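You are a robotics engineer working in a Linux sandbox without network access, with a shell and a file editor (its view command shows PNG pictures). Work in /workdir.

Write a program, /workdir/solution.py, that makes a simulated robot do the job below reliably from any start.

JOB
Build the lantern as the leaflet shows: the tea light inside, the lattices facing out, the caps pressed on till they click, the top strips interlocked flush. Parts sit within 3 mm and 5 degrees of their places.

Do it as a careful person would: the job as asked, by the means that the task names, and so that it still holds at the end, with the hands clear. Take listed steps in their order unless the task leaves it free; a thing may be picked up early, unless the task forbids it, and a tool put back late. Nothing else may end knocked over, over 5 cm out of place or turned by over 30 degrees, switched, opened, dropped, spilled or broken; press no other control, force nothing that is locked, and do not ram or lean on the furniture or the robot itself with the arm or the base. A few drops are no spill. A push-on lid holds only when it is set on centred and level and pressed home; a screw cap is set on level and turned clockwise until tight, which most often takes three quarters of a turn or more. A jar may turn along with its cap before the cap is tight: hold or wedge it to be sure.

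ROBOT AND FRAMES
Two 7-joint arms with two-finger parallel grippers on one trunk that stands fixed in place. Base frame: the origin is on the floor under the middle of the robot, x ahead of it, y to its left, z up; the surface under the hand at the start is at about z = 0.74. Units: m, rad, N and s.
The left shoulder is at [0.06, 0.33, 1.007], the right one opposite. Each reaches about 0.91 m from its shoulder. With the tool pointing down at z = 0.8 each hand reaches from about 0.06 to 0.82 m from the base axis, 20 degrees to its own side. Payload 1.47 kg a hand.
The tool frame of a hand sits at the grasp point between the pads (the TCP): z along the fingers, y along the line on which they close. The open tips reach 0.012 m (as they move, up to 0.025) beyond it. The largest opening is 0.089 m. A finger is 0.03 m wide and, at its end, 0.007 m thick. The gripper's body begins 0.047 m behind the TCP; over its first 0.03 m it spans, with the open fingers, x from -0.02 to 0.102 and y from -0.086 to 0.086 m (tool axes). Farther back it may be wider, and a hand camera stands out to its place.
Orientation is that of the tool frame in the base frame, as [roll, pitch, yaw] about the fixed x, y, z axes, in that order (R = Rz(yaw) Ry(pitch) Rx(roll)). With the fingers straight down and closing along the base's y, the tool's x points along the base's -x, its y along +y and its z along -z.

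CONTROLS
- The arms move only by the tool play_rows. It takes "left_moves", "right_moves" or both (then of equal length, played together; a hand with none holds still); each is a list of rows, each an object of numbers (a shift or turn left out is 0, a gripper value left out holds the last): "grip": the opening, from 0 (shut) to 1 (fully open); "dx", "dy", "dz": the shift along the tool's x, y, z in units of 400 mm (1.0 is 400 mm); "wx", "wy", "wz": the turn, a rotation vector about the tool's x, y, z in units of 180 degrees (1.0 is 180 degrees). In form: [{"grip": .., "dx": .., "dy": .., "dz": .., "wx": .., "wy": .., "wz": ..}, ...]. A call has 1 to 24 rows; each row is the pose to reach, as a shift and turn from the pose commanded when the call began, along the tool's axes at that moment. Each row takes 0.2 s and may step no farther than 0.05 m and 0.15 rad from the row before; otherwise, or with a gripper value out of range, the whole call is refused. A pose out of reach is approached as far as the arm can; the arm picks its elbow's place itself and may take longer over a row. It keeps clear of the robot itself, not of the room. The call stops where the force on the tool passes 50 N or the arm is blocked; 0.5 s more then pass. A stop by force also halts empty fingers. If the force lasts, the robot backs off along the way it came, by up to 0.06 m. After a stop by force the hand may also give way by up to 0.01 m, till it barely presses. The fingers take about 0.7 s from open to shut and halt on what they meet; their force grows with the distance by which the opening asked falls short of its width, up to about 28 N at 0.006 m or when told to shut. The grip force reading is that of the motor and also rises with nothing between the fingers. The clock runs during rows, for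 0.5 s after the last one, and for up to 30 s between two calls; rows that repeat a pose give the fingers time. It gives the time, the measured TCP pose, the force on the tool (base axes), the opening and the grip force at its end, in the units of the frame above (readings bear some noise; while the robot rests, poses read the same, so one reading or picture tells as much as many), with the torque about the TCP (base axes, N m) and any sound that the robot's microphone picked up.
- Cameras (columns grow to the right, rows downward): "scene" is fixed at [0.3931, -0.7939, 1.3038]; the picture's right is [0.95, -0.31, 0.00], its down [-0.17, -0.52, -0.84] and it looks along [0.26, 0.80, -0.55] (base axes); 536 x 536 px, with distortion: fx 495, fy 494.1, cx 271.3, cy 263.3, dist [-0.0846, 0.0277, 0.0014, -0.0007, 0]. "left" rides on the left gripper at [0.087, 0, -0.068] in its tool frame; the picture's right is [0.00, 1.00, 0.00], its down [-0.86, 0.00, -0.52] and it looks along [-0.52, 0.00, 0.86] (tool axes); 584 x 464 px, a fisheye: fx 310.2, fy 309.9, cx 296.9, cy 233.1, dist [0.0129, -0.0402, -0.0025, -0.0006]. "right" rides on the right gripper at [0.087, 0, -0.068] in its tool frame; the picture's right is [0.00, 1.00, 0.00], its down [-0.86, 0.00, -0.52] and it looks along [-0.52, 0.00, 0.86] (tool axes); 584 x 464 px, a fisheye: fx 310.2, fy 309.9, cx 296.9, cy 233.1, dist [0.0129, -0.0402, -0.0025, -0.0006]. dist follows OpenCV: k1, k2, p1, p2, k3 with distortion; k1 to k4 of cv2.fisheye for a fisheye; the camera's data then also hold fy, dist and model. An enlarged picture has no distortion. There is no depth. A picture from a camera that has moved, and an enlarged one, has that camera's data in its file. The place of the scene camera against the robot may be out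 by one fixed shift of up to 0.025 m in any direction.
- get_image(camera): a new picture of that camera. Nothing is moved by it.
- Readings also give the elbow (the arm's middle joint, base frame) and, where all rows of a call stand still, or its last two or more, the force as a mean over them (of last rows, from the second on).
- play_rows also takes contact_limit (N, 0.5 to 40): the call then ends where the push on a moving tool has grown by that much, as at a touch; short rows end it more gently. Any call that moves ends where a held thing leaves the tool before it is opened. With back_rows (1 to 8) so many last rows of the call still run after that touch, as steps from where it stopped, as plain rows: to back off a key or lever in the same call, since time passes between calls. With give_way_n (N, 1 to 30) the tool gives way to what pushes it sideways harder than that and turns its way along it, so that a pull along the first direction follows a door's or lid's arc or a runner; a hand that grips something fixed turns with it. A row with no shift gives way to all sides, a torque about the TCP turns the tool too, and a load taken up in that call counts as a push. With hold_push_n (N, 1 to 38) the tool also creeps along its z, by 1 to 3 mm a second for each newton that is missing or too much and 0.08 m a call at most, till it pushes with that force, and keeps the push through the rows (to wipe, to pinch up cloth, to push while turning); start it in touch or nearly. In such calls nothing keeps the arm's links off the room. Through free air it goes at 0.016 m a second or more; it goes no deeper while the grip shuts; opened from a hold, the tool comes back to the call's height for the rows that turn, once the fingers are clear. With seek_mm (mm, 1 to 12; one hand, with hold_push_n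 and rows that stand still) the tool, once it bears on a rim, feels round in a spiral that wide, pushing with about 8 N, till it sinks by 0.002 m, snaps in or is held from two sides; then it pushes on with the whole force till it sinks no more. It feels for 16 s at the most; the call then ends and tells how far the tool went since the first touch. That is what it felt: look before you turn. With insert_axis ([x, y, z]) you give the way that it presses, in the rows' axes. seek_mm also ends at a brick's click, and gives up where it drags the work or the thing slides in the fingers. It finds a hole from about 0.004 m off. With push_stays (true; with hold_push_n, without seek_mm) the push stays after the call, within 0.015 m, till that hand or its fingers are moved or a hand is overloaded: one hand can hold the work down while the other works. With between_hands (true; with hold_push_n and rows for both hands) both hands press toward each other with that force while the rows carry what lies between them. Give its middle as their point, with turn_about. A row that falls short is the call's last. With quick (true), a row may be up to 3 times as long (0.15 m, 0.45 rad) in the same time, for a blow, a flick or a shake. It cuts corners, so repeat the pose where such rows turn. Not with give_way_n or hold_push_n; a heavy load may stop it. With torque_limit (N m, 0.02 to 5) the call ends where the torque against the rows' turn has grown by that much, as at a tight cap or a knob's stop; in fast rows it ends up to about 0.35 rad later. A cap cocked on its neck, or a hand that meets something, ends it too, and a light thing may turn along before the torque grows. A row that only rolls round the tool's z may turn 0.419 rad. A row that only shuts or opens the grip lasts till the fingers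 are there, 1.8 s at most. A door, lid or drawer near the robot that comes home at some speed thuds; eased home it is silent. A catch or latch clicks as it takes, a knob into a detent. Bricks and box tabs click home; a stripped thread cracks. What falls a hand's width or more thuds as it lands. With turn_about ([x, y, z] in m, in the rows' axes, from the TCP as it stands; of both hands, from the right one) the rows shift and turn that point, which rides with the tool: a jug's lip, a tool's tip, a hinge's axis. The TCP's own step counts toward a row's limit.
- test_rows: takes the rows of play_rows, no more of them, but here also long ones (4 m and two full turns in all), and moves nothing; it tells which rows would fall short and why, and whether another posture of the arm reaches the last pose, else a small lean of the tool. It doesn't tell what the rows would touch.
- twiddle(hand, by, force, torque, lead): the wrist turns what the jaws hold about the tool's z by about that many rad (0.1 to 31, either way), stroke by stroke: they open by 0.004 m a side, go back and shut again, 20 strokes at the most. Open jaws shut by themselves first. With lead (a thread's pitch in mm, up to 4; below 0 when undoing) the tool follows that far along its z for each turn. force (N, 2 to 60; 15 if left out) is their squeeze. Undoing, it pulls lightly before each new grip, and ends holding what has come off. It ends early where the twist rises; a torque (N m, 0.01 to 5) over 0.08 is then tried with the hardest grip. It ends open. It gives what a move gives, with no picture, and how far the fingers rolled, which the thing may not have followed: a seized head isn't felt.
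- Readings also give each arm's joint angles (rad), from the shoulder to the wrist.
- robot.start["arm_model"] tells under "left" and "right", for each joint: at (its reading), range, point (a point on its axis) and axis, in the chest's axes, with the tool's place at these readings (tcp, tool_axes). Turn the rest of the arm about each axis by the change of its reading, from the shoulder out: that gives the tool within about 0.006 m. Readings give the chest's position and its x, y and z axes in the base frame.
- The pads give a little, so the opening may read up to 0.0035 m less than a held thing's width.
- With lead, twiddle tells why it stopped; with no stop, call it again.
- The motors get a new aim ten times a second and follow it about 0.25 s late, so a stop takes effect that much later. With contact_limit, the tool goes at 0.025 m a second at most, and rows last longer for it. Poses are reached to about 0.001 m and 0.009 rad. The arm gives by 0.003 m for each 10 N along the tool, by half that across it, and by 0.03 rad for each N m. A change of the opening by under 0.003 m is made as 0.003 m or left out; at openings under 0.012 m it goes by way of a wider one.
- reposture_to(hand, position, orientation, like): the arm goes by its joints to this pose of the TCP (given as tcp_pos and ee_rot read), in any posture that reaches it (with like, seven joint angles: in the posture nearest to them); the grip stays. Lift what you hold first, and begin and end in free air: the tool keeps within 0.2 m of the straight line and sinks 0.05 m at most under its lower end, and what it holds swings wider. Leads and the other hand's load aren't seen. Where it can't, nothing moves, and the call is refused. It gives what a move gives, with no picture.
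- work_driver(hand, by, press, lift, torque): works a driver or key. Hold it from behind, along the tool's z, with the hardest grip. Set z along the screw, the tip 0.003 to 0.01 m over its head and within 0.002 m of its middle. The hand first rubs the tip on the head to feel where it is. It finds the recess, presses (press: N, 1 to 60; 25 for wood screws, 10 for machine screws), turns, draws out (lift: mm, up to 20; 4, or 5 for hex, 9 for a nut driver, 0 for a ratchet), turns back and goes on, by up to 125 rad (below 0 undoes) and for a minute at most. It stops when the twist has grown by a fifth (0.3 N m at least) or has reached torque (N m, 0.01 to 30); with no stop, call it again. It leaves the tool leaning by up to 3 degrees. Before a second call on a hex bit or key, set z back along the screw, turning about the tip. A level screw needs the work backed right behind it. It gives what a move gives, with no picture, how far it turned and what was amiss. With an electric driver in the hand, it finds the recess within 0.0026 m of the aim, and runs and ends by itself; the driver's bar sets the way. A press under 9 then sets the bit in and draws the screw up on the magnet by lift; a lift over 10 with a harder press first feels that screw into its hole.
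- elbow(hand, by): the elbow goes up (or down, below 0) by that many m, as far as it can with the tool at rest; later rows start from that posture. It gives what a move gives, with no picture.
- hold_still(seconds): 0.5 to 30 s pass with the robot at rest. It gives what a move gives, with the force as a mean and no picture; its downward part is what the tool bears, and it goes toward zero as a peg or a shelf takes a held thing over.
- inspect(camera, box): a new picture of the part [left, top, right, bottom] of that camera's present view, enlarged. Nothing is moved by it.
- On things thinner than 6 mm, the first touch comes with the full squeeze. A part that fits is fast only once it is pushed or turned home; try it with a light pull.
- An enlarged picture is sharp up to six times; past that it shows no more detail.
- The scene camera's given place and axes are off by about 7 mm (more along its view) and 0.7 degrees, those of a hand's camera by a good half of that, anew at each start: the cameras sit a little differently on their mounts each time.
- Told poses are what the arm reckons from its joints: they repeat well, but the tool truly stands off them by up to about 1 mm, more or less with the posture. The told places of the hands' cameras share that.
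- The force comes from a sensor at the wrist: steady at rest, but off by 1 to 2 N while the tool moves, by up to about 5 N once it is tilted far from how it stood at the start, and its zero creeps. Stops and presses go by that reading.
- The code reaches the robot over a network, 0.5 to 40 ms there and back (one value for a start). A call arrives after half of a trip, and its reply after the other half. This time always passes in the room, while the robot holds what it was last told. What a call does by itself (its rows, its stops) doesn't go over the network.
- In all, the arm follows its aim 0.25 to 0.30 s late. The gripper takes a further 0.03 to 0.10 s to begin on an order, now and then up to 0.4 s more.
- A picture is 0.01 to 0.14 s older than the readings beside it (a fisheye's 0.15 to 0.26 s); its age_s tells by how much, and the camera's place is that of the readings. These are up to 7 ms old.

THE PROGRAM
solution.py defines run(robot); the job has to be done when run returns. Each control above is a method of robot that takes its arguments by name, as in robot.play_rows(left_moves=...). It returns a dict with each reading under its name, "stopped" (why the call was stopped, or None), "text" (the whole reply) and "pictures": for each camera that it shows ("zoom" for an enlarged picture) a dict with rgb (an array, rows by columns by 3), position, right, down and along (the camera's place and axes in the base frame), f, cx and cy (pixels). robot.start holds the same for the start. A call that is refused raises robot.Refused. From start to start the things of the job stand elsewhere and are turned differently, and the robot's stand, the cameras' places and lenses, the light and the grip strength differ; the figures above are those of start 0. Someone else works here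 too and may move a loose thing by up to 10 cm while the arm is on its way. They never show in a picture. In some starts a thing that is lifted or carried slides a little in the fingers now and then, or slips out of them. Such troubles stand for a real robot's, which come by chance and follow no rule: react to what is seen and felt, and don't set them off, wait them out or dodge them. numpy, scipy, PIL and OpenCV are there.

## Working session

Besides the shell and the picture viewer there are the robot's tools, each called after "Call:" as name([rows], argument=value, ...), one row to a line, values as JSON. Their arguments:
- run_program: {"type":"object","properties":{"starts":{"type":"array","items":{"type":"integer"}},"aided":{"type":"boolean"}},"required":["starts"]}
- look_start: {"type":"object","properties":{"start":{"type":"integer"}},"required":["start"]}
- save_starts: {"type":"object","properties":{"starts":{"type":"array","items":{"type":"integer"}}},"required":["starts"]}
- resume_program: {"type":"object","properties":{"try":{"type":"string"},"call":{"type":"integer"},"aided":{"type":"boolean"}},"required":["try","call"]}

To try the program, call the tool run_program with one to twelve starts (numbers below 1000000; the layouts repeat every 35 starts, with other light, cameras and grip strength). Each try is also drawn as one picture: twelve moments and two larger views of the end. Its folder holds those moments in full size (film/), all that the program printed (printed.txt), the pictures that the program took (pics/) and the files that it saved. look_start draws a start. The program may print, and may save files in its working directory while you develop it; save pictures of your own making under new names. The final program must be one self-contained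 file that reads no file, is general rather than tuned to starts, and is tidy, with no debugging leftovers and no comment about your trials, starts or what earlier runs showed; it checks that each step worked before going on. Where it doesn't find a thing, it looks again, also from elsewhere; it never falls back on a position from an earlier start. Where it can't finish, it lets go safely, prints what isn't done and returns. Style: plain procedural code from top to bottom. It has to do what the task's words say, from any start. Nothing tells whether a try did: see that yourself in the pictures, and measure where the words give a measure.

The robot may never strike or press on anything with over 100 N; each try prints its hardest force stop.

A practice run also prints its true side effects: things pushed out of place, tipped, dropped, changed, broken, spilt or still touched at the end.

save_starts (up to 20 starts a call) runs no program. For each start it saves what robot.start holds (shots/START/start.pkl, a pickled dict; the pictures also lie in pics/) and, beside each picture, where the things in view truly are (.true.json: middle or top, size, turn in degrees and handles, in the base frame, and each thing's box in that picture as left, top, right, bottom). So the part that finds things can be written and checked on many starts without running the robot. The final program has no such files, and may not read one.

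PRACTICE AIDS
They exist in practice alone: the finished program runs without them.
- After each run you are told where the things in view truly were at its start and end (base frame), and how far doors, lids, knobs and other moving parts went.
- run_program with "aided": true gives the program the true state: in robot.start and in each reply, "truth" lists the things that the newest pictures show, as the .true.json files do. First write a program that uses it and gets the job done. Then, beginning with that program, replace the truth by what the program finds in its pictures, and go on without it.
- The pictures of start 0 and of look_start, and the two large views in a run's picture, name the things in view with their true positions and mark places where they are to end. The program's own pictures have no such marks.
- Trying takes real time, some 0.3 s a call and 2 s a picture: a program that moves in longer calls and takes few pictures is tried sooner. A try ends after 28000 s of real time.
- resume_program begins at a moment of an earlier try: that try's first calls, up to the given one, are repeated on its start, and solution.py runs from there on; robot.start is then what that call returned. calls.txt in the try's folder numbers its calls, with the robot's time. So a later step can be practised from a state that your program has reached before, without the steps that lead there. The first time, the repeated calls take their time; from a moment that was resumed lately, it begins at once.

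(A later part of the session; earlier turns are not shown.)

```bash
cd /workdir && cat src/j_work.py
```

```text
# ---------------------------------------------------------------- picking and placing

ROUND = ("light", "cap")
SMALL = ("light", "cap", "lower strip", "upper strip")


def the_base():
    return of_kind("base")[0]


def levelled(T, like):
    """T with the height and slope of the pose like: only its shift and turn on the table are kept."""
    return pose(np.r_[T[:2, 3], like[2, 3]], turn(UP * yaw_of(T @ inverse(like))) @ like[:3, :3])


def lantern_shape(members):
    """The parts as one shape, in the base's axes."""
    forms, seats = [SHAPES[part["kind"]] for part in members], [part.get("seat", np.eye(4)) for part in members]
    whole = {"boxes": [B for form, seat in zip(forms, seats) for B in placed(seat, form["boxes"])],
             "points": np.concatenate([apply(seat, form["points"]) for form, seat in zip(forms, seats)])}
    for name in ("tangents", "normals_a", "normals_b"):
        whole[name] = np.concatenate([form[name] @ seat[:3, :3].T for form, seat in zip(forms, seats)])
    for name in ("rounding", "weights"):
        whole[name] = np.concatenate([form[name] for form in forms])
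    return whole


def move_lantern(T):
    the_base()["pose"] = T
    for part in seated():
        part["pose"] = T @ part["seat"]


def locate_lantern(picture, doubt=1):
    """Fit the base with all that is seated on it. Returns its pose as this picture shows it."""
    members = [the_base()] + seated()
    T, match = best_fit(picture, lantern_shape(members), the_base()["pose"], (2.5 * doubt ** 0.3, 2.5 * doubt ** 0.3, 1.2, 0.15, 0.15, doubt),
                        screens_for(picture, *members))
    if match < 0.6:
        the_base()["lost"] = True
        raise Trouble("the lantern is not where it was")
    move_lantern(levelled(T, pose(UP * cell["table"])))
    return T


def locate_place(picture, kind, seat):
    """Where a place in the lantern is in this picture: by the whole lantern first, then by the parts that form it."""
    T = locate_lantern(picture)
    if kind == "panel":
        members = [post for post in of_kind("post") if np.linalg.norm(post["seat"][:2, 3] - seat[:2, 3]) < 0.06]
    elif kind == "cap" or kind.endswith("strip"):
        members = [part for part in seated() if part["kind"] in ("frame", "lower strip")]
    else:
        return T @ seat
    mouth = T @ shifted(seat, UP * SINK[kind])
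    finer, match = fit_shape(picture, lantern_shape(members), T, (0.8, 0.8, 0.6, 0.15, 0.15, 0.4),
                             screens_for(picture, *members), mouth, search=False)
    trace(picture, lantern_shape(members), screens_for(picture, *members), T, finer, match, mouth)
    return (finer if match > 0.6 else T) @ seat


def locate_held(picture, hand):
    """Find how the part really sits between the fingers; if it has slid or swung there, try all along the pads."""
    part = cell["held"][hand]
    form, screens = SHAPES[part["kind"]], screens_for(picture, part)
    spread = (1.8, 0.8, 1.8, 0.4, 0.4 if part["kind"] == "panel" else 1.0, 0.4)
    pads = picture["tool"] @ pose((0, 0, tip_reach(part["thickness"]) - 0.012))
    guess = picture["tool"] @ part["gripped"]
    T, match = best_fit(picture, form, guess, spread, screens, pads)
    if match < 0.86:
        slid = [shifted(guess, -UP * slide) for slide in np.arange(0, min(0.036, 0.8 * corners(form["boxes"])[:, 2].max()), 0.005)]
        T, match = better_fit(picture, form, T, match, slid, (2.5, 0.8, 2.5, 0.6, 4, 0.5), screens, pads)
    if match < 0.55:
        part["lost"] = True
        raise Trouble("the %s does not sit in the fingers as it should" % part["kind"])
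    part.update(pose=T, grip=inverse(picture["tool"]) @ T)
    if not near(guess, T, 3 * MM, 2 * DEG):
        part["gripped"] = part["grip"]


def locate_part(picture, part, lengthwise=2.5):
    """Fit a loose part; a panel may have come to lean in its slot. Returns its pose as this picture shows it."""
    if not upright(part) and part["kind"] != "panel" or part["pose"][2, 2] < np.cos(8 * DEG):
        T, match = fit_views(part, part["pose"], [picture], True)
        trace(picture, SHAPES[part["kind"]], screens_for(picture, part), part["pose"], T, match, None)
        if match < 0.6:
            part["lost"] = True
            raise Trouble("the %s is not where it was" % part["kind"])
        part["pose"] = settled(part["kind"], T)
        return pose(T[:3, 3], part["pose"][:3, :3])
    form, screens, spin = SHAPES[part["kind"]], screens_for(picture, part), 0.01 if part["kind"] in ROUND else 1.5
    T, match = best_fit(picture, form, part["pose"], (lengthwise, 2.5, 0.7, 0.2, 0.2, spin), screens)
    resting = levelled(T, part["pose"])
    if match < 0.85 and part["kind"] == "panel":
        leaning = [part["pose"] @ pose(UP * 0.015, turn((lean * DEG, 0, 0))) @ pose(-UP * 0.015) for lean in range(-6, 7, 2)]
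        T, match = better_fit(picture, form, T, match, leaning, (1.5, 1, 0.5, 0.7, 0.2, 0.5), screens)
        resting = pose(np.r_[T[:2, 3], resting[2, 3]], T[:3, :3])
    if match < 0.6:
        part["lost"] = True
        raise Trouble("the %s is not where it was" % part["kind"])
    part["pose"] = resting
    return pose(T[:3, 3], resting[:3, :3])


def pick(hand, part, grasp):
    """Look at the part from just above it, grip it and lift it free. Returns False if it has to be planned anew."""
    is_strip = part["kind"].endswith("strip") and upright(part)
    if is_strip:  # Only a view from the side shows its notches, and tells its middle well.
        side = part["pose"][:3, 1] * np.sign(dot(part["pose"][:3, 1], cell["shoulder"][hand] - part["pose"][:3, 3]))
        picture = look(view_from(part["pose"][:3, 3], 0.2, 0.6 * side - UP, [hand]), corners(solid(part)))
        locate_part(picture, part)
        if tell_notches(part, [picture]):
            return False
    planned = part["pose"]
    travel(hand, backed_off(planned @ grasp["closing"]), grasp["width"])
    picture = look(hand, corners(solid(part)))
    goal = locate_part(picture, part, 0.3 if is_strip else 2.5) @ grasp["closing"]
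    if np.linalg.norm(planned[:3, 2] - part["pose"][:3, 2]) * size_of(part["kind"]) > 3 * MM:
        return False
    nudge(hand, backed_off(goal, 0.03) @ inverse(picture["tool"]))
    if feel(hand, 0.03 * goal[:3, 2], 5):
        short = dot(goal[:3, 3] - tool(hand)[:3, 3], goal[:3, 2])
        print("  touched", short * 1000)
        nudge(hand, pose(-goal[:3, 2] * (0.002 if short < 0.004 else BACK_OFF)))
        if short >= 0.004:
            raise Trouble("the fingers met something over the %s" % part["kind"])
    set_opening(hand, 0)
    print("  width", opening(hand), cell["reading"][hand + "_contact_force"], cell["reading"][hand + "_finger_force"],
          to_vector(inverse(goal) @ tool(hand)) * 1000)
    part.update(grip=inverse(grasp["pose"]), gripped=inverse(grasp["pose"]), thickness=grasp["thickness"],
                origin=levelled(part["pose"] @ grasp["closing"] @ inverse(grasp["pose"]), part["pose"]))
    cell["held"][hand] = part
    check_hold(hand)
    out = part["pose"][:3, 2] if part["pose"][2, 2] > np.cos(10 * DEG) else UP
    if opening(hand) > grasp["thickness"] + 3 * MM or feel(hand, out * LIFT.get(part["kind"], 0.01), 10):
        let_go(hand)
        part["lost"] = True
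        raise Trouble("the %s did not come up as it should" % part["kind"])
    return True


def let_go(hand):
    """Open the fingers and draw them back."""
    cell["held"].pop(hand, None)
    set_opening(hand, opening(hand) + 2 * SPARE)
    nudge(hand, pose(-BACK_OFF * tool(hand)[:3, 2]))


# What has to be in the picture round a place, beside the part that is held over it.
VIEW = {"light": box(-60, 60, -60, 60, 0, 6), "post": box(-35, 35, -35, 35, -10, 0), "panel": box(-68, 68, -30, 30, 100, 150),
        "frame": box(-70, 70, -70, 70, 0, 25), "cap": box(-30, 30, -30, 30, 0, 11),
        "lower strip": box(-72, 72, -30, 30, 0, 8), "upper strip": box(-72, 72, -30, 30, 0, 8)}


def align(hand, seat, rise, tolerance, aside=(0, 0, 0)):
    """Bring the held part over its place by pictures that show both. Returns the height at which the tool seats it."""
    part = cell["held"][hand]
    for _ in range(4):
        picture = look(hand, corners(solid(part) + placed(the_base()["pose"] @ seat, [VIEW[part["kind"]]])))
        target = shifted(locate_place(picture, part["kind"], seat), UP * rise + aside)
        locate_held(picture, hand)
        if part["kind"] in ROUND:
            target = target @ level(0, 0, 0, yaw_of(inverse(target) @ part["pose"]))
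        shift = target[:3, 3] - part["pose"][:3, 3]
        crooked = np.linalg.norm(to_vector(inverse(part["pose"]) @ target)[3:]) > (1.5 if part["kind"] in ROUND else 0.6) * DEG
        print("  align", to_vector(inverse(part["pose"]) @ target) * 1000)
        floor = tool(hand)[2, 3] + shift[2] - rise
        sink = UP * min(shift[2] + 0.003, 0)
        there = np.linalg.norm(shift[:2]) < tolerance and not crooked
        nudge(hand, shifted(target @ inverse(part["pose"]) if crooked else pose(shift * ((0.7, 0.7, 1) if there else 1)), -sink))
        if sink.any() and feel(hand, sink, 3, 0.002) or there:
            break
    return floor


def lower(hand, floor, force):
    """Lower the held part to the height floor, gently at the mouth and at the bottom. Returns how far above it it stops."""
    sink = SINK[cell["held"][hand]["kind"]]
    for end, step in [(sink - 0.008, 0.002), (0.006, 0.005)] * (sink > 0.05) + [(-0.004, 0.002)]:
        way = floor + end - tool(hand)[2, 3]
        if way < 0 and feel(hand, UP * way, force, step):
            break
    return tool(hand)[2, 3] - floor


def insert(hand, seat):
    """Lower the held part into its place; where it lands on a rim, lift it, look again and try a little to one side."""
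    part = cell["held"][hand]
    kind = part["kind"]
    travel(hand, shifted(the_base()["pose"] @ seat, UP * approach_height(kind)) @ inverse(part["grip"]))
    ahead, first_grip = unit(np.cross(tool(hand)[:3, 1], UP)), None
    for x, y in ((0, 0), (0, 0), (1.3, 0), (-1.3, 0), (0, 1.2), (0, -1.2), (2.3, 0), (-2.3, 0), (3.5, 0), (-3.5, 0)):
        aside, top = (x * ahead + y * tool(hand)[:3, 1]) * MM, tool(hand)[2, 3]
        if kind == "panel":
            align(hand, seat, approach_height(kind), 0.003, aside)
            first_grip = part["grip"] if first_grip is None else first_grip
            if np.linalg.norm(to_vector(inverse(first_grip) @ part["grip"])[3:]) > 8 * DEG:
                break
            if feel(hand, UP * (SINK[kind] + HOVER / 2 - approach_height(kind)), 3, 0.002):
                print("  pin touched")
                feel(hand, UP * (top - tool(hand)[2, 3]), 8)
                continue
        floor = align(hand, seat, SINK[kind] + HOVER * (0.5 if kind == "panel" else 0.7), 0.001, aside)
        for force in (3, 6, 10) if kind.endswith("strip") else (3, 6):
            short = lower(hand, floor, force)
            print("  down", force, round(short * 1000, 1), cell["reading"][hand + "_contact_force"])
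            if short < {"cap": 0.0045, "panel": 0.005 if force == 3 else 0.03}.get(kind, 0.0025):
                return
            if short > SINK[kind] - 0.0022:
                break
        feel(hand, UP * (top - tool(hand)[2, 3]), 8)
    raise Trouble("the %s does not go into its place" % kind)


def sits(kind, T, place):
    """Whether a part at T sits in that place; a cap may stand higher, as it is yet to be pressed on."""
    if kind in ROUND:
        place = place @ level(0, 0, 0, yaw_of(inverse(place) @ T))
    return near(place, T, 0.006 if kind == "cap" else 0.0035, 4 * DEG)


def check_seat(hand, part, seat):
    """See, with the hand drawn back, whether the part that was let go sits in its place."""
    part["pose"] = the_base()["pose"] @ seat
    picture = look(hand, corners(solid(part) + placed(part["pose"], [VIEW[part["kind"]]])))
    target = locate_place(picture, part["kind"], seat)
    T, match = best_fit(picture, SHAPES[part["kind"]], target, (0.8, 0.8, 2, 0.6, 0.6, 0.01 if part["kind"] in ROUND else 0.6),
                        screens_for(picture, part))
    print("  seat", round(match, 2), to_vector(inverse(target) @ T) / ([MM] * 3 + [DEG] * 3))
    part["pose"] = T
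    if match < 0.55:
        part["lost"] = True
    if match < 0.55 or not sits(part["kind"], T, target):
        raise Trouble("the %s does not sit in its place" % part["kind"])


def on_table(points, margin):
    """Which points lie over the table top, at least that far from its edge."""
    depth = ndimage.distance_transform_edt(np.pad(cell["area"], 1))[1:-1, 1:-1] * MAP_STEP
    cells = np.clip(np.round((points[..., :2] - MAP_CORNER) / MAP_STEP).astype(int), 0, np.array(MAP_SIZE) - 1)
    return depth[cells[..., 0], cells[..., 1]] > margin


def lantern_room(T):
    """The room that the finished lantern takes up."""
    return placed(T, [box(-74, 74, -74, 74, 0, 182)])


def free_spots(boxes, yaws, keep_clear, margin):
    """Poses on the open table for these boxes; most of them, and the first, suit both hands."""
    spots = np.array([level(x, y, cell["table"], yaw) for x in np.arange(0.3, 0.76, 0.02) for y in np.arange(-0.45, 0.7, 0.02) for yaw in yaws])
    spots = spots[on_table(corners(boxes) @ spots[:, :3, :3].transpose(0, 2, 1) + spots[:, None, :3, 3], margin / 2).all(axis=1)]
    spots = spots[gaps(spots, boxes, keep_clear) > margin]
    reach = np.max([np.linalg.norm(spots[:, :2, 3] - cell["shoulder"][hand][:2], axis=1) for hand in HANDS], axis=0)
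    return spots[np.argsort(reach)[np.unique((np.arange(120) / 120) ** 2 * len(spots) // 1).astype(int)[:len(spots)]]]


def set_down(hand, spot):
    part = cell["held"][hand]
    travel(hand, shifted(spot, UP * HOVER) @ inverse(part["grip"]))
    if part["kind"] not in ROUND:
        locate_held(look(hand, corners(solid(part))), hand)
        nudge(hand, shifted(spot, UP * HOVER) @ inverse(part["pose"]))
    feel(hand, -UP * (HOVER + 0.006), 3)
    landed = levelled(part["pose"], spot)
    let_go(hand)
    part["pose"] = landed


def put_back(hand):
    """Put the held part down where it came from."""
    part = cell["held"][hand]
    rise = LIFT.get(part["kind"], 0.01)
    travel(hand, shifted(part["origin"], UP * rise) @ inverse(part["grip"]))
    feel(hand, -UP * (rise + 0.004), 4)
    let_go(hand)
    part["pose"] = part["origin"]


def plan_aside(part, rests, keep_clear=(), onward=None, choices=None):
    """How to put a part down in the open in one of the rests, so that onward(part) can take it on from there; or None."""
    kind, others = part["kind"], obstacles(part)
    rests = [shifted(resting(kind, rotation), -UP * cell["table"]) for rotation in rests]
    shape_there, yaws = placed(rests[0], SHAPES[kind]["boxes"]), np.arange(1 if kind in ROUND and rests[0][2, 2] > 0.9 else 8) * np.pi / 4
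    for margin in (0.026, 0.008):
        options = []
        busy = others[1:] + placed(np.eye(4), list(keep_clear) + lantern_room(the_base()["pose"]), margin)
        for spot in free_spots(shape_there, yaws, busy, margin):
            first = plan(part, spot @ rests, HOVER, others, choices)
            target = first and spot @ rests[first["target"]]
            then = first and (onward(dict(part, pose=target), others) if onward else dict(score=0))
            if then:
                options.append(dict(first, score=first["score"] + then["score"], spot=target))
            if len(options) == 8:
                break
        if options:
            return max(options, key=lambda option: option["score"])
    return None


def standing(kind):
    """The turns of an upright part among which the hand may choose as it puts it down."""
    count = 12 if kind in ROUND else 4 if kind in ("post", "frame") else 2
    return [turn(UP * 2 * np.pi * k / count) for k in range(count)]


def set_aside(part, chosen):
    """Move a part as plan_aside() has chosen."""
    if chosen is None:
        raise Trouble("no way to move the %s" % part["kind"])
    print("aside", part["kind"], chosen["hand"], round(chosen["grasp"]["cost"], 2), part["pose"][:2, 3], chosen["spot"][:2, 3], chosen["spot"][2, :3])
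    fallen = not upright(part)
    if pick(chosen["hand"], part, chosen["grasp"]):
        set_down(chosen["hand"], chosen["spot"])
        if fallen:
            examine(part)


def fit_part(part, hand, grasp, name, seat):
    """Take a part to its place."""
    print(part["kind"], hand, round(grasp["cost"], 2), name)
    leaning = [other for other in cell["parts"] if other is not part and "seat" not in other and not upright(other)
               and gaps([np.eye(4)], solid(part), solid(other))[0] < 0.002]
    if pick(hand, part, grasp):
        snaps = cell["snaps"]
        insert(hand, seat)
        let_go(hand)
        check_seat(hand, part, seat)
        part.update(place=name, seat=seat, pose=the_base()["pose"] @ seat, clicked=cell["snaps"] > snaps)
        for other in leaning:
            examine(other)


def fit_next(kind):
    """Do one move towards putting a part of this kind into a free place. Fallen ones come first, as they may be in the way,
    then the farthest; one that the fingers can't take comes last, and is dragged or tipped up."""
    loose = [part for part in of_kind(kind) if "seat" not in part]
    if not loose:
        loose = [min((part for part in of_kind(OTHER_STRIP[kind]) if "seat" not in part), key=lambda part: part["pose"][0, 3])]
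        loose[0].update(kind=kind, pose=loose[0]["pose"] @ STRIP_OVER, notches=0)
    loose.sort(key=lambda part: (upright(part), -part["pose"][0, 3]))
    free = free_places(kind)

    def onward(part, others=None):
        return plan(part, [the_base()["pose"] @ seat for _, seat in free], approach_height(kind), others)

    for part, (name, seat) in itertools.product(loose, free):
        if sits(kind, part["pose"], the_base()["pose"] @ seat):
            return part.update(place=name, seat=seat, pose=the_base()["pose"] @ seat, clicked=False)
    for part in loose:
        chosen = onward(part)
        if chosen:
            return fit_part(part, chosen["hand"], chosen["grasp"], *free[chosen["target"]])
        chosen = plan_righting(part, onward)
        if chosen:
            return set_aside(part, chosen)
    return raise_panel(loose[0], onward) if kind == "panel" else drag_clear(loose[0])


# ---------------------------------------------------------------- work with the shut fingers

def first_workable(options, width, others):
    """Of the options (cost, tool poses), the best that a hand gets through with room to spare: that hand and the poses, or None."""
    rated = []
    for hand, (cost, poses) in itertools.product(HANDS, options):
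        comfort = ease(hand, np.r_[poses, shifted(poses, UP * BACK_OFF)]).min()
        if comfort > 0.05:
            rated.append((cost - 0.3 * min(comfort, 0.5) + 0.03 * np.linalg.norm(poses[0] - tool(hand)), hand, poses))
    for _, hand, poses in sorted(rated, key=lambda option: option[0]):
        if all(room(hand, some, width, others).min() > 0.004 for some in (poses[-1:], poses[:1], poses, shifted(poses, UP * BACK_OFF))):
            return hand, poses
    return None


def tips_on(point, yaw, lean, width=0.0):
    """The tool's pose with the lowest edge of its finger tips at the point."""
    return shifted(pinch((0, 0, 15 * np.sin(lean)), yaw, lean, width / MM)["pose"], point)


def poke_pose(points, leans, spared=()):
    """A hand and its pose for bringing the shut finger tips down to the first point and along the others; least lean first."""
    found = first_workable([(lean, np.array([tips_on(point, yaw, lean) for point in points]))
                            for lean in leans for yaw in np.arange(24) * np.pi / 12], 0.01, obstacles(*spared))
    if found is None:
        raise Trouble("no hand gets there")
    return found[0], found[1][0]


def press_cap(cap):
    """Press a cap down on its pin with the finger tips until it clicks."""
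    crown = cap["seat"] @ pose(UP * 0.019)
    hand, T = poke_pose([(the_base()["pose"] @ crown)[:3, 3]], [0.0, 0.1, 0.2], [cap])
    travel(hand, shifted(T, UP * 0.025), 0)
    expected = the_base()["pose"] @ crown
    picture = look(hand, corners(placed(cap["pose"], [box(-40, 40, -40, 40, 0, 20)])))
    seen = locate_place(picture, "cap", crown)
    nudge(hand, pose(T[:3, 3] + seen[:3, 3] - expected[:3, 3] + UP * 0.012 - picture["tool"][:3, 3]))
    floor, snaps = tool(hand)[2, 3] - 0.012, cell["snaps"]
    for push in [0.017] + [0.0035] * 12:
        feel(hand, -UP * push, 18)
        force = cell["reading"][hand + "_contact_force"][2]
        print("  press", round((tool(hand)[2, 3] - floor) * 1000, 1), force, cell["reading"].get("heard"))
        cap["clicked"] |= cell["snaps"] > snaps
        if force > (15 if cap["clicked"] else 41):
            break
    nudge(hand, pose(UP * (floor + 0.025 - cell["command"][hand][2, 3])))
    if not cap["clicked"]:
        raise Trouble("a cap did not click")


def in_the_way(start, site):
    """The small parts that lie in the base's path or too near its new site."""
    path = [shifted(start, f * (site - start)[:3, 3]) for f in np.linspace(0, 1, 9)]
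    return [part for part in cell["parts"] if part["kind"] in SMALL and "seat" not in part and (
        gaps(path, SHAPES["base"]["boxes"], solid(part)).min() < (0.012 if np.any(site != start) else 0)
        or part["kind"] != "light" and gaps([site], placed(np.eye(4), SHAPES["base"]["boxes"], 0.02), solid(part))[0] < 0.02)]


def choose_site():
    """Where the base is best put so that the hands reach all round it; it stays if that is good enough."""
    start = the_base()["pose"]
    firm = cell["fixtures"] + [B for part in cell["parts"] if part["kind"] not in SMALL + ("base",) for B in solid(part)]
    needed = min(0.012, gaps([start], SHAPES["base"]["boxes"], firm)[0] - 0.001)
    shifts = np.array([(x, y, 0) for x in range(-32, 11) for y in range(-10, 11)]) * 0.01
    sites = shifted(np.broadcast_to(start, (len(shifts), 4, 4)), shifts)
    left, right = (np.linalg.norm(sites[:, :2, 3] - cell["shoulder"][hand][:2], axis=1) for hand in HANDS)
    length = np.linalg.norm(shifts, axis=1)
    costs = 40 * np.maximum(left - 0.565, 0) + np.clip((right - 0.64) / 0.08, 0, 1) + length + 0.25 * (length > 0)
    costs += 10 * ~on_table(corners(solid(the_base())) + shifts[:, None], 0.015).all(axis=1) * (length > 0)
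    best, best_cost = start, np.inf
    for k in np.argsort(costs):
        if costs[k] >= best_cost:
            break
        clear = gaps([shifted(start, f * shifts[k]) for f in np.linspace(0, 1, 9)], SHAPES["base"]["boxes"], firm)
        if clear.min() > needed and (clear[-1] > 0.018 or length[k] == 0):
            cost = costs[k] + 0.25 * len(in_the_way(start, sites[k]))
            if cost < best_cost:
                best, best_cost = sites[k], cost
    return best


def set_base():
    """Clear the ground round the base and slide it within easy reach, by the finger tips in its recess."""
    base, site = the_base(), choose_site()
    shift = (site - base["pose"])[:3, 3]
    print("site", base["pose"][:2, 3], site[:2, 3])
    passage = [B for f in np.linspace(0, 1, 5) for B in lantern_room(shifted(base["pose"], f * shift))]
    for part in in_the_way(base["pose"], site):
        set_aside(part, plan_aside(part, standing(part["kind"]), passage))
    for part in cell["parts"]:
        gone = [other for other in cell["parts"] if other["kind"] not in SMALL and part["kind"] != "light"]
        if (part["kind"] in SMALL and not plan(part, [part["pose"]], HOVER, obstacles(part, base, *gone) + lantern_room(site))
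                and plan(part, [part["pose"]], HOVER)):
            set_aside(part, plan_aside(part, standing(part["kind"]), passage))
    if not shift.any():
        return
    recess = base["pose"][:3, 3] + UP * 0.016
    hand, T = poke_pose([recess + f * shift for f in np.linspace(0, 1, 5)], [0.0, 0.15, 0.3, 0.45], [base])
    travel(hand, shifted(T, UP * BACK_OFF), 0)
    picture = look(hand, corners(solid(base)))
    seen = locate_lantern(picture)[:3, 3] + UP * 0.016
    nudge(hand, pose(T[:3, 3] + seen - recess + UP * 0.015 - picture["tool"][:3, 3]))
    floor = tool(hand)[2, 3] - 0.015
    feel(hand, -UP * 0.02, 3)
    print("  recess", hand, round((tool(hand)[2, 3] - floor) * 1000, 1), T[:3, 2])
    if tool(hand)[2, 3] - floor < 0.0035:
        nudge(hand, pose(UP * 0.001))
        start = tool(hand)[:3, 3]
        shift = (site - base["pose"])[:3, 3]
        blocked = feel(hand, shift + 0.004 * unit(shift), 12)
        print("  dragged", blocked, cell["reading"][hand + "_contact_force"])
        feel(hand, -0.003 * unit(shift), 5)
        move_lantern(shifted(base["pose"], (tool(hand)[:3, 3] - start) * (1, 1, 0)))
    nudge(hand, pose(UP * BACK_OFF))
    locate_lantern(look(hand, corners(placed(np.eye(4), solid(base), 0.01))), 5)
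    if np.linalg.norm(base["pose"][:2, 3] - site[:2, 3]) > 0.02:
        raise Trouble("the base did not come along")
```

```bash
cd /workdir && cat src/d_arm.py src/g_move.py src/i_plan.py
```

```text
# ---------------------------------------------------------------- the arms

HANDS = ("left", "right")
DOWN = np.diag([-1.0, 1.0, -1.0])
FULL_OPENING = 0.0888
UPPER_ARM, FOREARM, FOREARM_BEND, WRIST_OFFSET, WRIST_TO_TCP = 0.2977, 0.351, 0.2225, 0.0763, 0.2467

# What is known of the robot and the table; filled in by begin() and kept up to date as the work goes on.
cell = {}


class Trouble(Exception):
    """A step did not work out."""


def call(name, **arguments):
    try:
        reply = getattr(cell["robot"], name)(**arguments)
    except cell["robot"].Refused as refusal:
        raise Trouble("%s was refused: %s" % (name, refusal))
    if "left_tcp_pos" in reply:
        cell["reading"] = reply
    cell["snaps"] += str(reply.get("heard")).count("snap")
    return reply


def tool(hand):
    reading = cell["reading"]
    return pose(reading[hand + "_tcp_pos"], Rotation.from_euler("xyz", reading[hand + "_ee_rot"]).as_matrix())


def opening(hand):
    return cell["reading"][hand + "_width"]


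def aim(position, yaw, lean=(0.0, 0.0)):
    """A tool pose: fingers down, turned by yaw, then leant so that they point along lean (rad) as well."""
    return pose(position, turn((lean[1], -lean[0], 0)) @ turn(UP * yaw) @ DOWN)


def yaw_and_lean(hand, T):
    """The reverse of aim(). The yaw is counted so that the wrist's stop is never crossed between two poses."""
    fingers = T[:3, 2]
    lean = unit(fingers[:2]) * np.arccos(np.clip(-fingers[2], -1, 1))
    yaw = yaw_of(turn((-lean[1], lean[0], 0)) @ T[:3, :3] @ DOWN)
    out = T[:3, 3] - WRIST_TO_TCP * fingers - cell["shoulder"][hand]
    bearing = np.arctan2(out[1], out[0])
    return bearing + (yaw - bearing) % (2 * np.pi), lean


def wrist_places(hand, poses):
    """For tool poses: the middle of the wrist, and the way from there to the tool's axis."""
    fingers = poses[..., :3, 2]
    out = poses[..., :3, 3] - WRIST_TO_TCP * fingers - cell["shoulder"][hand]
    across = unit(out - dot(out, fingers)[..., None] * fingers)
    return cell["shoulder"][hand] + out - WRIST_OFFSET * across, across


def ease(hand, poses):
    """How far the arm is from its limits at these tool poses: below 0 is too near them, 1 or more is comfortable."""
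    wrist, across = wrist_places(hand, poses)
    out = wrist - cell["shoulder"][hand]
    stretch = np.linalg.norm(out, axis=-1)
    at_wrist = np.arccos(np.clip((FOREARM ** 2 + stretch ** 2 - UPPER_ARM ** 2) / (2 * FOREARM * stretch), -1, 1))
    slope = np.arctan2(dot(out, across), dot(out, poses[..., :3, 2])) - at_wrist
    roll_room = np.arccos(np.clip(-dot(poses[..., :3, 0], across), -1, 1))
    return np.min([(0.642 - stretch) / 0.06, (stretch - 0.2) / 0.06, (slope - FOREARM_BEND - 0.15) / 0.4,
                   (roll_room - 0.75) / 0.5, (wrist[..., 0] - 0.17) / 0.06], axis=0)


def between(hand, start, end, step=0.04, swing=0.12):
    """Poses from start (left out) to end, in steps of at most that length and turn."""
    (yaw0, lean0), (yaw1, lean1) = yaw_and_lean(hand, start), yaw_and_lean(hand, end)
    shift = end[:3, 3] - start[:3, 3]
    count = max(1, int(np.ceil(max(np.linalg.norm(shift) / step, (abs(yaw1 - yaw0) + np.linalg.norm(lean1 - lean0)) / swing))))
    return [aim(start[:3, 3] + f * shift, yaw0 + f * (yaw1 - yaw0), lean0 + f * (lean1 - lean0))
            for f in np.arange(1, count + 1) / count]


def play(hand, poses, width=None, **options):
    """Send the tool through the poses and keep track of its commanded pose. Returns why it was stopped, or None."""
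    for first in range(0, len(poses), 24):
        chunk, start = poses[first:first + 24], cell["command"][hand]
        steps = [to_vector(inverse(start) @ T) / ([0.4] * 3 + [np.pi] * 3) for T in chunk]
        rows = [dict(zip(("dx", "dy", "dz", "wx", "wy", "wz"), step.tolist())) for step in steps]
        if width is not None:
            rows[0]["grip"] = float(np.clip(width / FULL_OPENING, 0, 1))
        stopped = call("play_rows", **{hand + "_moves": rows}, **options)["stopped"]
        cell["command"][hand] = chunk[-1]
        if stopped:
            way = unit(chunk[-1][:3, 3] - start[:3, 3])
            on_line = shifted(start, way * dot(tool(hand)[:3, 3] - start[:3, 3], way))
            cell["command"][hand] = on_line if "line" in stopped else tool(hand)
            return stopped
    return None


# ---------------------------------------------------------------- moving without touching

def tip_reach(width):
    """How far the finger tips stand beyond the TCP at this opening."""
    return 0.0253 - 0.055 + np.sqrt(0.055 ** 2 - (width / 2 - 0.0095) ** 2)


def gripper_boxes(width):
    w, tip = width / 2 / MM, tip_reach(width) / MM
    boxes = [box(-22, 22, -52, 52, -80, -47), box(-38, 38, -52, 52, -150, -80), box(-58, -35, -20, 20, -120, -80),
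             box(76, 106, -16, 16, -95, -58), box(35, 100, -15, 15, -125, -80), box(-50, 50, -50, 50, -300, -150)]
    for s in (1, -1):
        boxes += [box(-15, 15, s * w, s * (w + 7), tip - 38, tip), box(-11, 11, s * w, s * (w + 15), tip - 50, tip - 8),
                  box(-11, 11, s * w, s * (w + 30), tip - 60, tip - 33), box(-11, 11, s * w, s * (w + 48), -85, tip - 48)]
    return boxes


def solid(part):
    return placed(part["pose"], SHAPES[part["kind"]]["boxes"])


def obstacles(*spared):
    """The boxes of all that stands on the table, and of the table itself."""
    boxes = [(level(0.8, 0, cell["table"] - 0.05), np.array([0.55, 1.5, 0.05]))] + cell["fixtures"]
    for part in cell["parts"]:
        if not part.get("lost") and not any(part is other for other in spared):
            boxes += solid(part)
    return boxes


def gaps(poses, boxes, others):
    """For each pose, how far the boxes that ride with it stay from the other boxes (0.03 m at most)."""
    A, a = np.asarray(poses)[:, None] @ np.array([T for T, _ in boxes]), np.array([half for _, half in boxes])
    B, b = np.array([T for T, _ in others]), np.array([half for _, half in others])
    middles = np.einsum("mji,nkmj->nkmi", B[:, :3, :3], A[:, :, None, :3, 3] - B[:, :3, 3])
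    rough = np.linalg.norm(np.maximum(abs(middles) - b, 0), axis=-1) - np.linalg.norm(a, axis=1)[:, None]
    n, k, m = np.nonzero(rough < 0.03)
    own = A[n, k, :3, :3].transpose(0, 2, 1) @ B[m, :3, :3]
    crossed = unit(np.cross(np.eye(3)[:, None], own[:, None])).reshape(-1, 9, 3)
    axes = np.concatenate([np.broadcast_to(np.eye(3), own.shape), own, crossed], axis=1)
    apart = abs(dot(axes, middles[n, k, m, None])) - dot(abs(axes), b[m, None]) - dot(abs(axes @ own.transpose(0, 2, 1)), a[k, None])
    result = np.full(len(A), 0.03)
    np.minimum.at(result, n, np.where(dot(axes, axes) > 0.5, apart, -1).max(axis=1, initial=-1))
    return result


def room(hand, poses, width, others, load=()):
    """The clearance of the hand, its load and its wrist at each pose."""
    poses = np.asarray(poses)
    wrists = shifted(np.broadcast_to(np.eye(4), poses.shape), wrist_places(hand, poses)[0])
    return np.minimum(gaps(poses, gripper_boxes(width) + list(load), others), gaps(wrists, [box(*[-55, 55] * 3)], others))


def find_way(hand, start, goal, width, others, load):
    """Poses to pass on the way to the goal (the last of them), or None."""
    ends = np.array([start, goal])
    end_room, end_ease = room(hand, ends, width, others, load), ease(hand, ends)

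    def free(stops, slack):
        poses = np.array([T for a, b in zip([start] + stops, stops) for T in between(hand, a, b, 0.012, 0.07)])
        if ease(hand, poses).min() < min(0.05, end_ease.min() - 0.02):
            return False
        from_ends = np.linalg.norm(poses[:, None, :3, 3] - ends[:, :3, 3], axis=-1)
        least = np.maximum(end_room - slack, np.minimum(end_room - 0.001, 0.0015))
        needed = np.minimum(0.018, (least + 0.2 * np.maximum(from_ends - 0.03 - 5 * slack, 0)).min(axis=1))
        return all((room(hand, poses[k::4], width, others, load) > needed[k::4]).all() for k in range(min(4, len(poses))))

    def raised(T, height, spread):
        yaw, lean = yaw_and_lean(hand, T)
        inward = unit((cell["shoulder"][hand] - T[:3, 3]) * (1, 1, 0))
        place = np.r_[T[:2, 3], max(height, T[2, 3])] + spread * (0.1 * random.random() * inward + random.normal(0, 0.03, 3))
        return aim(place, yaw, lean * (1 - spread * random.random()) - spread * 0.4 * random.random() * inward[:2])

    random = np.random.default_rng(0)
    lowest = min(start[2, 3], goal[2, 3])
    ways = [[goal]] + [[raised(start, z, 0), raised(goal, z, 0), goal] for z in np.arange(lowest + 0.03, 1.15, 0.03)]
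    ways += [[raised(start, z, spread), raised(goal, z, spread), goal]
             for spread in np.linspace(0.1, 1.5, 150) for z in [random.uniform(lowest, 1.17)]]
    return next((stops for slack in (0.001, 0.004, 0.012) for stops in ways if free(stops, slack)), None)


def load_of(hand):
    held = cell["held"].get(hand)
    return placed(held["grip"], SHAPES[held["kind"]]["boxes"]) if held else []


def go(hand, goal, width=None):
    """Take the hand to the goal through free air. Returns whether it got there."""
    start, held = cell["command"][hand], cell["held"].get(hand)
    stops = find_way(hand, start, goal, max(opening(hand), width or 0), obstacles(held), load_of(hand))
    if stops is None:
        raise Trouble("no free way for the %s hand" % hand)
    stopped = play(hand, [T for a, b in zip([start] + stops, stops) for T in between(hand, a, b) + [b]], width)
    miss = to_vector(inverse(cell["command"][hand]) @ tool(hand))
    astray = np.linalg.norm(miss[:3]) > 0.008 or np.linalg.norm(miss[3:]) > 0.04
    cell["command"][hand] = cell["command"][hand] @ from_vector(miss * (1 if astray else 0.4))
    check_hold(hand)
    return not stopped and not astray


def winding(hand):
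    """How far the shoulder's first joint is turned from the middle of its range."""
    return abs(cell["reading"][hand + "_joint angles"][0])


def park(hand):
    """Take the hand out to the side, and unwind its shoulder there if need be: at once, or else bit by bit."""
    T, side = PARKED[hand], 1 if hand == "left" else -1
    if np.linalg.norm(tool(hand) - T) > 0.1:
        go(hand, T)
    relaxed, share = np.array([0, -0.4, 0.65 * side, 1.9, 0.25 * side, 1.55, 0]), 1.0
    for _ in range(6):
        if winding(hand) < 1.0 and np.linalg.norm(tool(hand) - T) < 0.1:
            break
        angles = np.array(cell["reading"][hand + "_joint angles"])
        print("  unwind", hand, angles, share)
        try:
            call("reposture_to", hand=hand, position=T[:3, 3].tolist(), orientation=Rotation.from_matrix(T[:3, :3]).as_euler("xyz").tolist(),
                 like=(angles + share * (relaxed - angles)).tolist())
            cell["command"][hand], share = tool(hand), 1.0
        except Trouble:
            share /= 2
        check_hold(hand)


def travel(hand, goal, width=None):
    """Take the hand to the goal, with the other one out of the way."""
    park(HANDS[hand == "left"])
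    for again in (False, True):
        if again or winding(hand) > 1.6:
            park(hand)
        if go(hand, goal, width):
            return
    raise Trouble("the %s hand does not get there" % hand)


def nudge(hand, change):
    """Move the hand a little, by a shift and turn in the base frame."""
    goal = change @ cell["command"][hand]
    play(hand, between(hand, cell["command"][hand], goal, 0.012, 0.05) + [goal])
    check_hold(hand)


def feel(hand, shift, force, step=0.005):
    """Go straight on by the shift, in steps that long, and stop at a touch of that force. Returns whether there was one."""
    count = int(np.linalg.norm(shift) / step) + 1
    stopped = play(hand, [shifted(cell["command"][hand], shift * (k + 1) / count) for k in range(count)], contact_limit=force)
    check_hold(hand)
    return bool(stopped)


def steady_force(hand):
    return np.array(call("hold_still", seconds=0.5)[hand + "_contact_force"])


def set_opening(hand, width):
    play(hand, [cell["command"][hand]], width)


def check_hold(hand):
    """Keep track of the held part, and notice if it has left the fingers."""
    part = cell["held"].get(hand)
    if part:
        part["pose"] = tool(hand) @ part["grip"]
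        if opening(hand) < part["thickness"] - 4 * MM or "held thing" in (cell["reading"]["stopped"] or ""):
            del cell["held"][hand]
            part["lost"] = True
            raise Trouble("the %s is not in the fingers" % part["kind"])


PARKED = {"left": aim((0.33, 0.6, 1.12), np.pi + 0.7), "right": aim((0.33, -0.6, 1.12), np.pi - 0.7)}


# ---------------------------------------------------------------- choosing a grasp

def places(kind):
    """Where a part of this kind belongs, in the base's axes: (name of the place, pose), with every turn that is as good."""
    quarter = [level(0, 0, 0, k * np.pi / 2) for k in range(4)]
    any_turn = np.arange(12) * np.pi / 6
    if kind == "light":
        return [(0, level(0, 0, 16 * MM, yaw)) for yaw in any_turn]
    if kind == "post":
        return [(k, quarter[k] @ level(-55 * MM, -55 * MM, 22 * MM)) for k in range(4)]
    if kind == "panel":
        return [(k, quarter[k] @ level(0, -55 * MM, 22 * MM)) for k in range(4)]
    if kind == "frame":
        return [(0, quarter[k] @ level(0, 0, 147 * MM)) for k in range(4)]
    if kind == "cap":
        return [(k, quarter[k] @ level(-55 * MM, -55 * MM, 161 * MM, yaw)) for k in range(4) for yaw in any_turn]
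    return [(k, quarter[k] @ level(0, -21 * MM, 153 * MM, yaw)) for k in range(4) for yaw in (0, np.pi)]


def free_places(kind):
    taken = [part["place"] for part in seated() if part["kind"] == kind]
    if kind.endswith("strip"):
        lower = [part["place"] for part in seated() if part["kind"] == "lower strip"]
        if lower:
            taken += [k for k in range(4) if (k % 2 == lower[0] % 2) == (kind == "upper strip")]
    return [(name, seat) for name, seat in places(kind) if name not in taken]


def seated():
    return [part for part in cell["parts"] if "seat" in part]


def of_kind(kind):
    return [part for part in cell["parts"] if part["kind"] == kind]


def pinch(point, yaw, tilt, thickness, across=0.0, depth=0.0):
    """A grasp in the part's axes, with the pads' spot (across, depth behind their tips) at the point. Lengths in mm."""
    T = aim((0, 0, 0), yaw, -tilt * np.array([np.cos(yaw), np.sin(yaw)]))
    spot = np.array([across * MM, 0, tip_reach(thickness * MM) - depth * MM])
    T = shifted(T, np.array(point) * MM - T[:3, :3] @ spot)
    return dict(pose=T, closing=T, thickness=thickness * MM, width=thickness * MM + 2 * SPARE, cost=tilt if tilt > 0 else -1.5 * tilt)


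def askew(grasp, point, roll, swivel):
    """The grasp begun with the hand rolled or swivelled about the point, for more reach; the part turns to match as the fingers shut."""
    closing = pose(np.array(point) * MM, turn((roll, 0, swivel))) @ pose(-np.array(point) * MM) @ grasp["pose"]
    return dict(grasp, closing=closing, width=grasp["width"] + 0.044 * abs(np.tan(swivel)), cost=grasp["cost"] + 0.4 + abs(roll) + abs(swivel))


def low_pinch(x, y, lowest, yaw, tilt, thickness, aside=0.0):
    """A grasp whose lowest finger corner is at that height; when tilted, the pads take the part nearer to that corner."""
    across = -aside * np.clip(tilt / (25 * DEG), -1, 1)
    return pinch((x, y, lowest + 15 * abs(np.sin(tilt)) + across * np.sin(tilt)), yaw, tilt, thickness, across)


def grasps(kind):
    tilts = np.array([0, 10, 20, 30, 40, 45, 50, 55, -10, -20, -30]) * DEG
    half_turns, quarter_turns, any_turn = (np.arange(n) * 2 * np.pi / n for n in (2, 4, 24))
    if kind == "light":
        return [low_pinch(0, 0, 9, yaw, tilt, 38, 8) for yaw in any_turn for tilt in tilts]
    if kind == "cap":
        return [low_pinch(0, 0, 3, yaw, tilt, 20, 9) for yaw in any_turn for tilt in tilts]
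    if kind == "post":
        return [pinch((0, 0, 103), yaw, tilt, 22, depth=19) for yaw in quarter_turns for tilt in tilts]
    if kind == "panel":
        square = [pinch((0, 0, 103), yaw, tilt, 6, depth=19) for yaw in half_turns for tilt in tilts]
        return square + [askew(grasp, (0, 0, 103), roll * DEG, 0) for grasp in square for roll in (-3, 3)]
    if kind == "frame":
        return [low_pinch(56 * np.cos(side), 56 * np.sin(side), 2.5, side + np.pi / 2 + yaw, tilt, 28)
                for side in quarter_turns for yaw in half_turns for tilt in tilts[abs(tilts) < 25 * DEG]]
    choices = []
    for x, yaw, tilt, swivel in itertools.product((0, -40, 40), half_turns, tilts, (0, -15, 15, -30, 30, -45, 45)):
        grasp = low_pinch(x, 0, 3, yaw, tilt, 8, 3)
        grasp["cost"] += 0.35 * (x != 0)
        if not swivel or not x:
            choices.append(askew(grasp, (x, 0, 0), 0, swivel * DEG) if swivel else grasp)
    return choices


def grip_spots(kind):
    """Where any two fingers can take a part: a point (mm), the line on which they close, and the thickness there."""
    x, y = np.eye(3)[:2]
    if kind in ROUND:
        point, thickness = ((0, 0, 9), 38) if kind == "light" else ((0, 0, 6), 20)
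        return [(point, turn(UP * a) @ x, thickness) for a in np.arange(12) * np.pi / 12]
    if kind == "post":
        return [(z * UP + aside * np.cross(line, UP), line, 22) for line in (x, y) for aside in (-6, 0, 6) for z in (65, 103)]
    if kind == "panel":
        return [((u, 0, z), y, 6) for u in (-38, -19, 0, 19, 38) for z in (10, 36, 62, 88, 114) if abs(u) > 30 or abs(z - 62) > 30]
    if kind == "frame":
        return [(56 * line + 7 * UP, line, 28) for line in (x, -x, y, -y)]
    return [((u, 0, 8), y, 8) for u in (0, -40, 40)] + [((u, v, 8), UP, 16) for u in (0, -8, 8, -40, 40) for v in (-1.5, 1.5)]


@functools.cache
def any_grasps(kind):
    """Grasps from every side, for a part that has fallen. A round one may also be let go tilted, to settle by itself."""
    choices, middle = [], middle_of(kind)
    for (point, line, thickness), sign in itertools.product(grip_spots(kind), (1, -1)):
        first = unit(np.cross(line, UP if abs(line[2]) < 0.5 else (1, 0, 0)))
        tried = []
        for angle, depth, across in itertools.product(np.arange(36) * 10 * DEG, (2.5, 5, 9, 14), (0, -8, 8, -12.5, 12.5)):
            fingers = turn(line * angle) @ first
            axes = np.c_[np.cross(sign * line, fingers), sign * line, fingers]
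            T = pose(np.array(point) * MM - axes @ (across * MM, 0, tip_reach(thickness * MM) - depth * MM), axes)
            cost = 1 / depth + 0.01 * abs(across) + 2 * np.linalg.norm(np.array(point) * MM - middle)
            tried.append(dict(pose=T, closing=T, thickness=thickness * MM, width=thickness * MM + 2 * SPARE, cost=cost))
        poses, body = np.array([grasp["pose"] for grasp in tried]), SHAPES[kind]["boxes"]
        clear = np.minimum(gaps(poses, gripper_boxes(thickness * MM + 2 * SPARE), body), gaps(backed_off(poses), gripper_boxes(0), body)) > 4 * MM
        choices += itertools.compress(tried, clear)
    for grasp, tilt in itertools.product(choices * (kind in ROUND), (-25, 25)):
        tilted = pose(middle + UP * 0.007, turn(grasp["pose"][:3, 1] * tilt * DEG)) @ pose(-middle) @ grasp["pose"]
        choices.append(dict(grasp, pose=tilted, cost=grasp["cost"] + 0.2))
    return choices


# For each kind, in m: how far it rises to come free where it stood, and how far it sinks into its place.
LIFT = {"post": 0.022, "panel": 0.022}
SINK = {"light": 0.006, "post": 0.013, "panel": 0.125, "frame": 0.025, "cap": 0.011, "lower strip": 0.008, "upper strip": 0.016}
HOVER, BACK_OFF, SPARE = 0.012, 0.04, 0.007


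def approach_height(kind):
    """How high over its place a part arrives; a panel has to clear the posts' pins as well."""
    return SINK[kind] + HOVER + (0.023 if kind == "panel" else 0)


def backed_off(T, by=BACK_OFF):
    return shifted(T, -by * T[..., :3, 2])


def clear_to_grip(hand, T, grasp, width, others, rise):
    """Whether the fingers, open that far, get to the pose and away, and the shut ones get that far up from it."""
    return (room(hand, [backed_off(T, BACK_OFF * f) for f in (0, 0.25, 0.5, 0.75, 1)], width, others).min() > 1.5 * MM
            and room(hand, [shifted(T, UP * rise * f) for f in (0.3, 0.6, 1)], grasp["thickness"], others).min() > 1.5 * MM)


def clear_to_turn(part, grasp, others):
    """Whether the part has room to turn as the fingers shut on it."""
    swing = to_vector(grasp["closing"] @ inverse(grasp["pose"]))
    clear = gaps([part["pose"] @ from_vector(f * swing) for f in np.linspace(0, 1, 5)], SHAPES[part["kind"]]["boxes"], others[1:])
    return clear[0] < 0 or clear.min() > min(clear[0], 6 * MM) - 1 * MM


def above_table(poses, width):
    """Whether the gripper stays over the table's height at these poses."""
    return (poses[..., 2, :3] @ corners(gripper_boxes(width)).T).min(axis=-1) + poses[..., 2, 3] > cell["table"] + 1.5 * MM


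def plan(part, targets, rise, others=None, choices=None):
    """The best hand, grasp and target (its number) for taking the part to one of the target poses, or None."""
    patience = 40 if choices else 2000
    choices, lift = choices or grasps(part["kind"]), LIFT.get(part["kind"], 0.01)
    picks = part["pose"] @ np.array([grasp["closing"] for grasp in choices])
    usable = (picks[:, 2, 2] < -0.45) & above_table(picks, choices[0]["thickness"])
    choices, picks = list(itertools.compress(choices, usable)), picks[usable]
    if not choices:
        return None
    puts = np.array(targets)[:, None] @ np.array([grasp["pose"] for grasp in choices])
    t, g = np.nonzero(puts[..., 2, 2] < -0.45)
    usable = above_table(puts[t, g], choices[0]["thickness"])
    t, g = t[usable], g[usable]
    costs, options = np.array([grasp["cost"] for grasp in choices]), []
    for hand in HANDS:
        at_pick = np.min([ease(hand, T) for T in (picks, backed_off(picks), shifted(picks, UP * lift))], axis=0)[g]
        at_put = np.min([ease(hand, T) for T in (puts[t, g], backed_off(puts[t, g]), shifted(puts[t, g], UP * rise))], axis=0)
        scores = 0.6 * np.minimum(at_pick, 0.4) + 0.6 * np.minimum(at_put, 0.6) + 0.02 * np.minimum(at_put + at_pick, 3) - costs[g]
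        options += [(scores[k], hand, g[k], t[k]) for k in np.flatnonzero(np.minimum(at_pick, at_put) > 0)]
    others, can_pick, misses = others or obstacles(part), {}, 0
    for score, hand, g, t in sorted(options, reverse=True):
        grasp = choices[g]
        if (hand, g) not in can_pick:
            can_pick[hand, g] = clear_to_grip(hand, picks[g], grasp, grasp["width"], others, lift) and clear_to_turn(part, grasp, others)
        if can_pick[hand, g] and clear_to_grip(hand, puts[t, g], grasp, grasp["thickness"] + 2 * SPARE, others, rise):
            return dict(hand=hand, grasp=grasp, target=t, score=score)
        misses += can_pick[hand, g]
        if misses > patience:
            break
    return None
```

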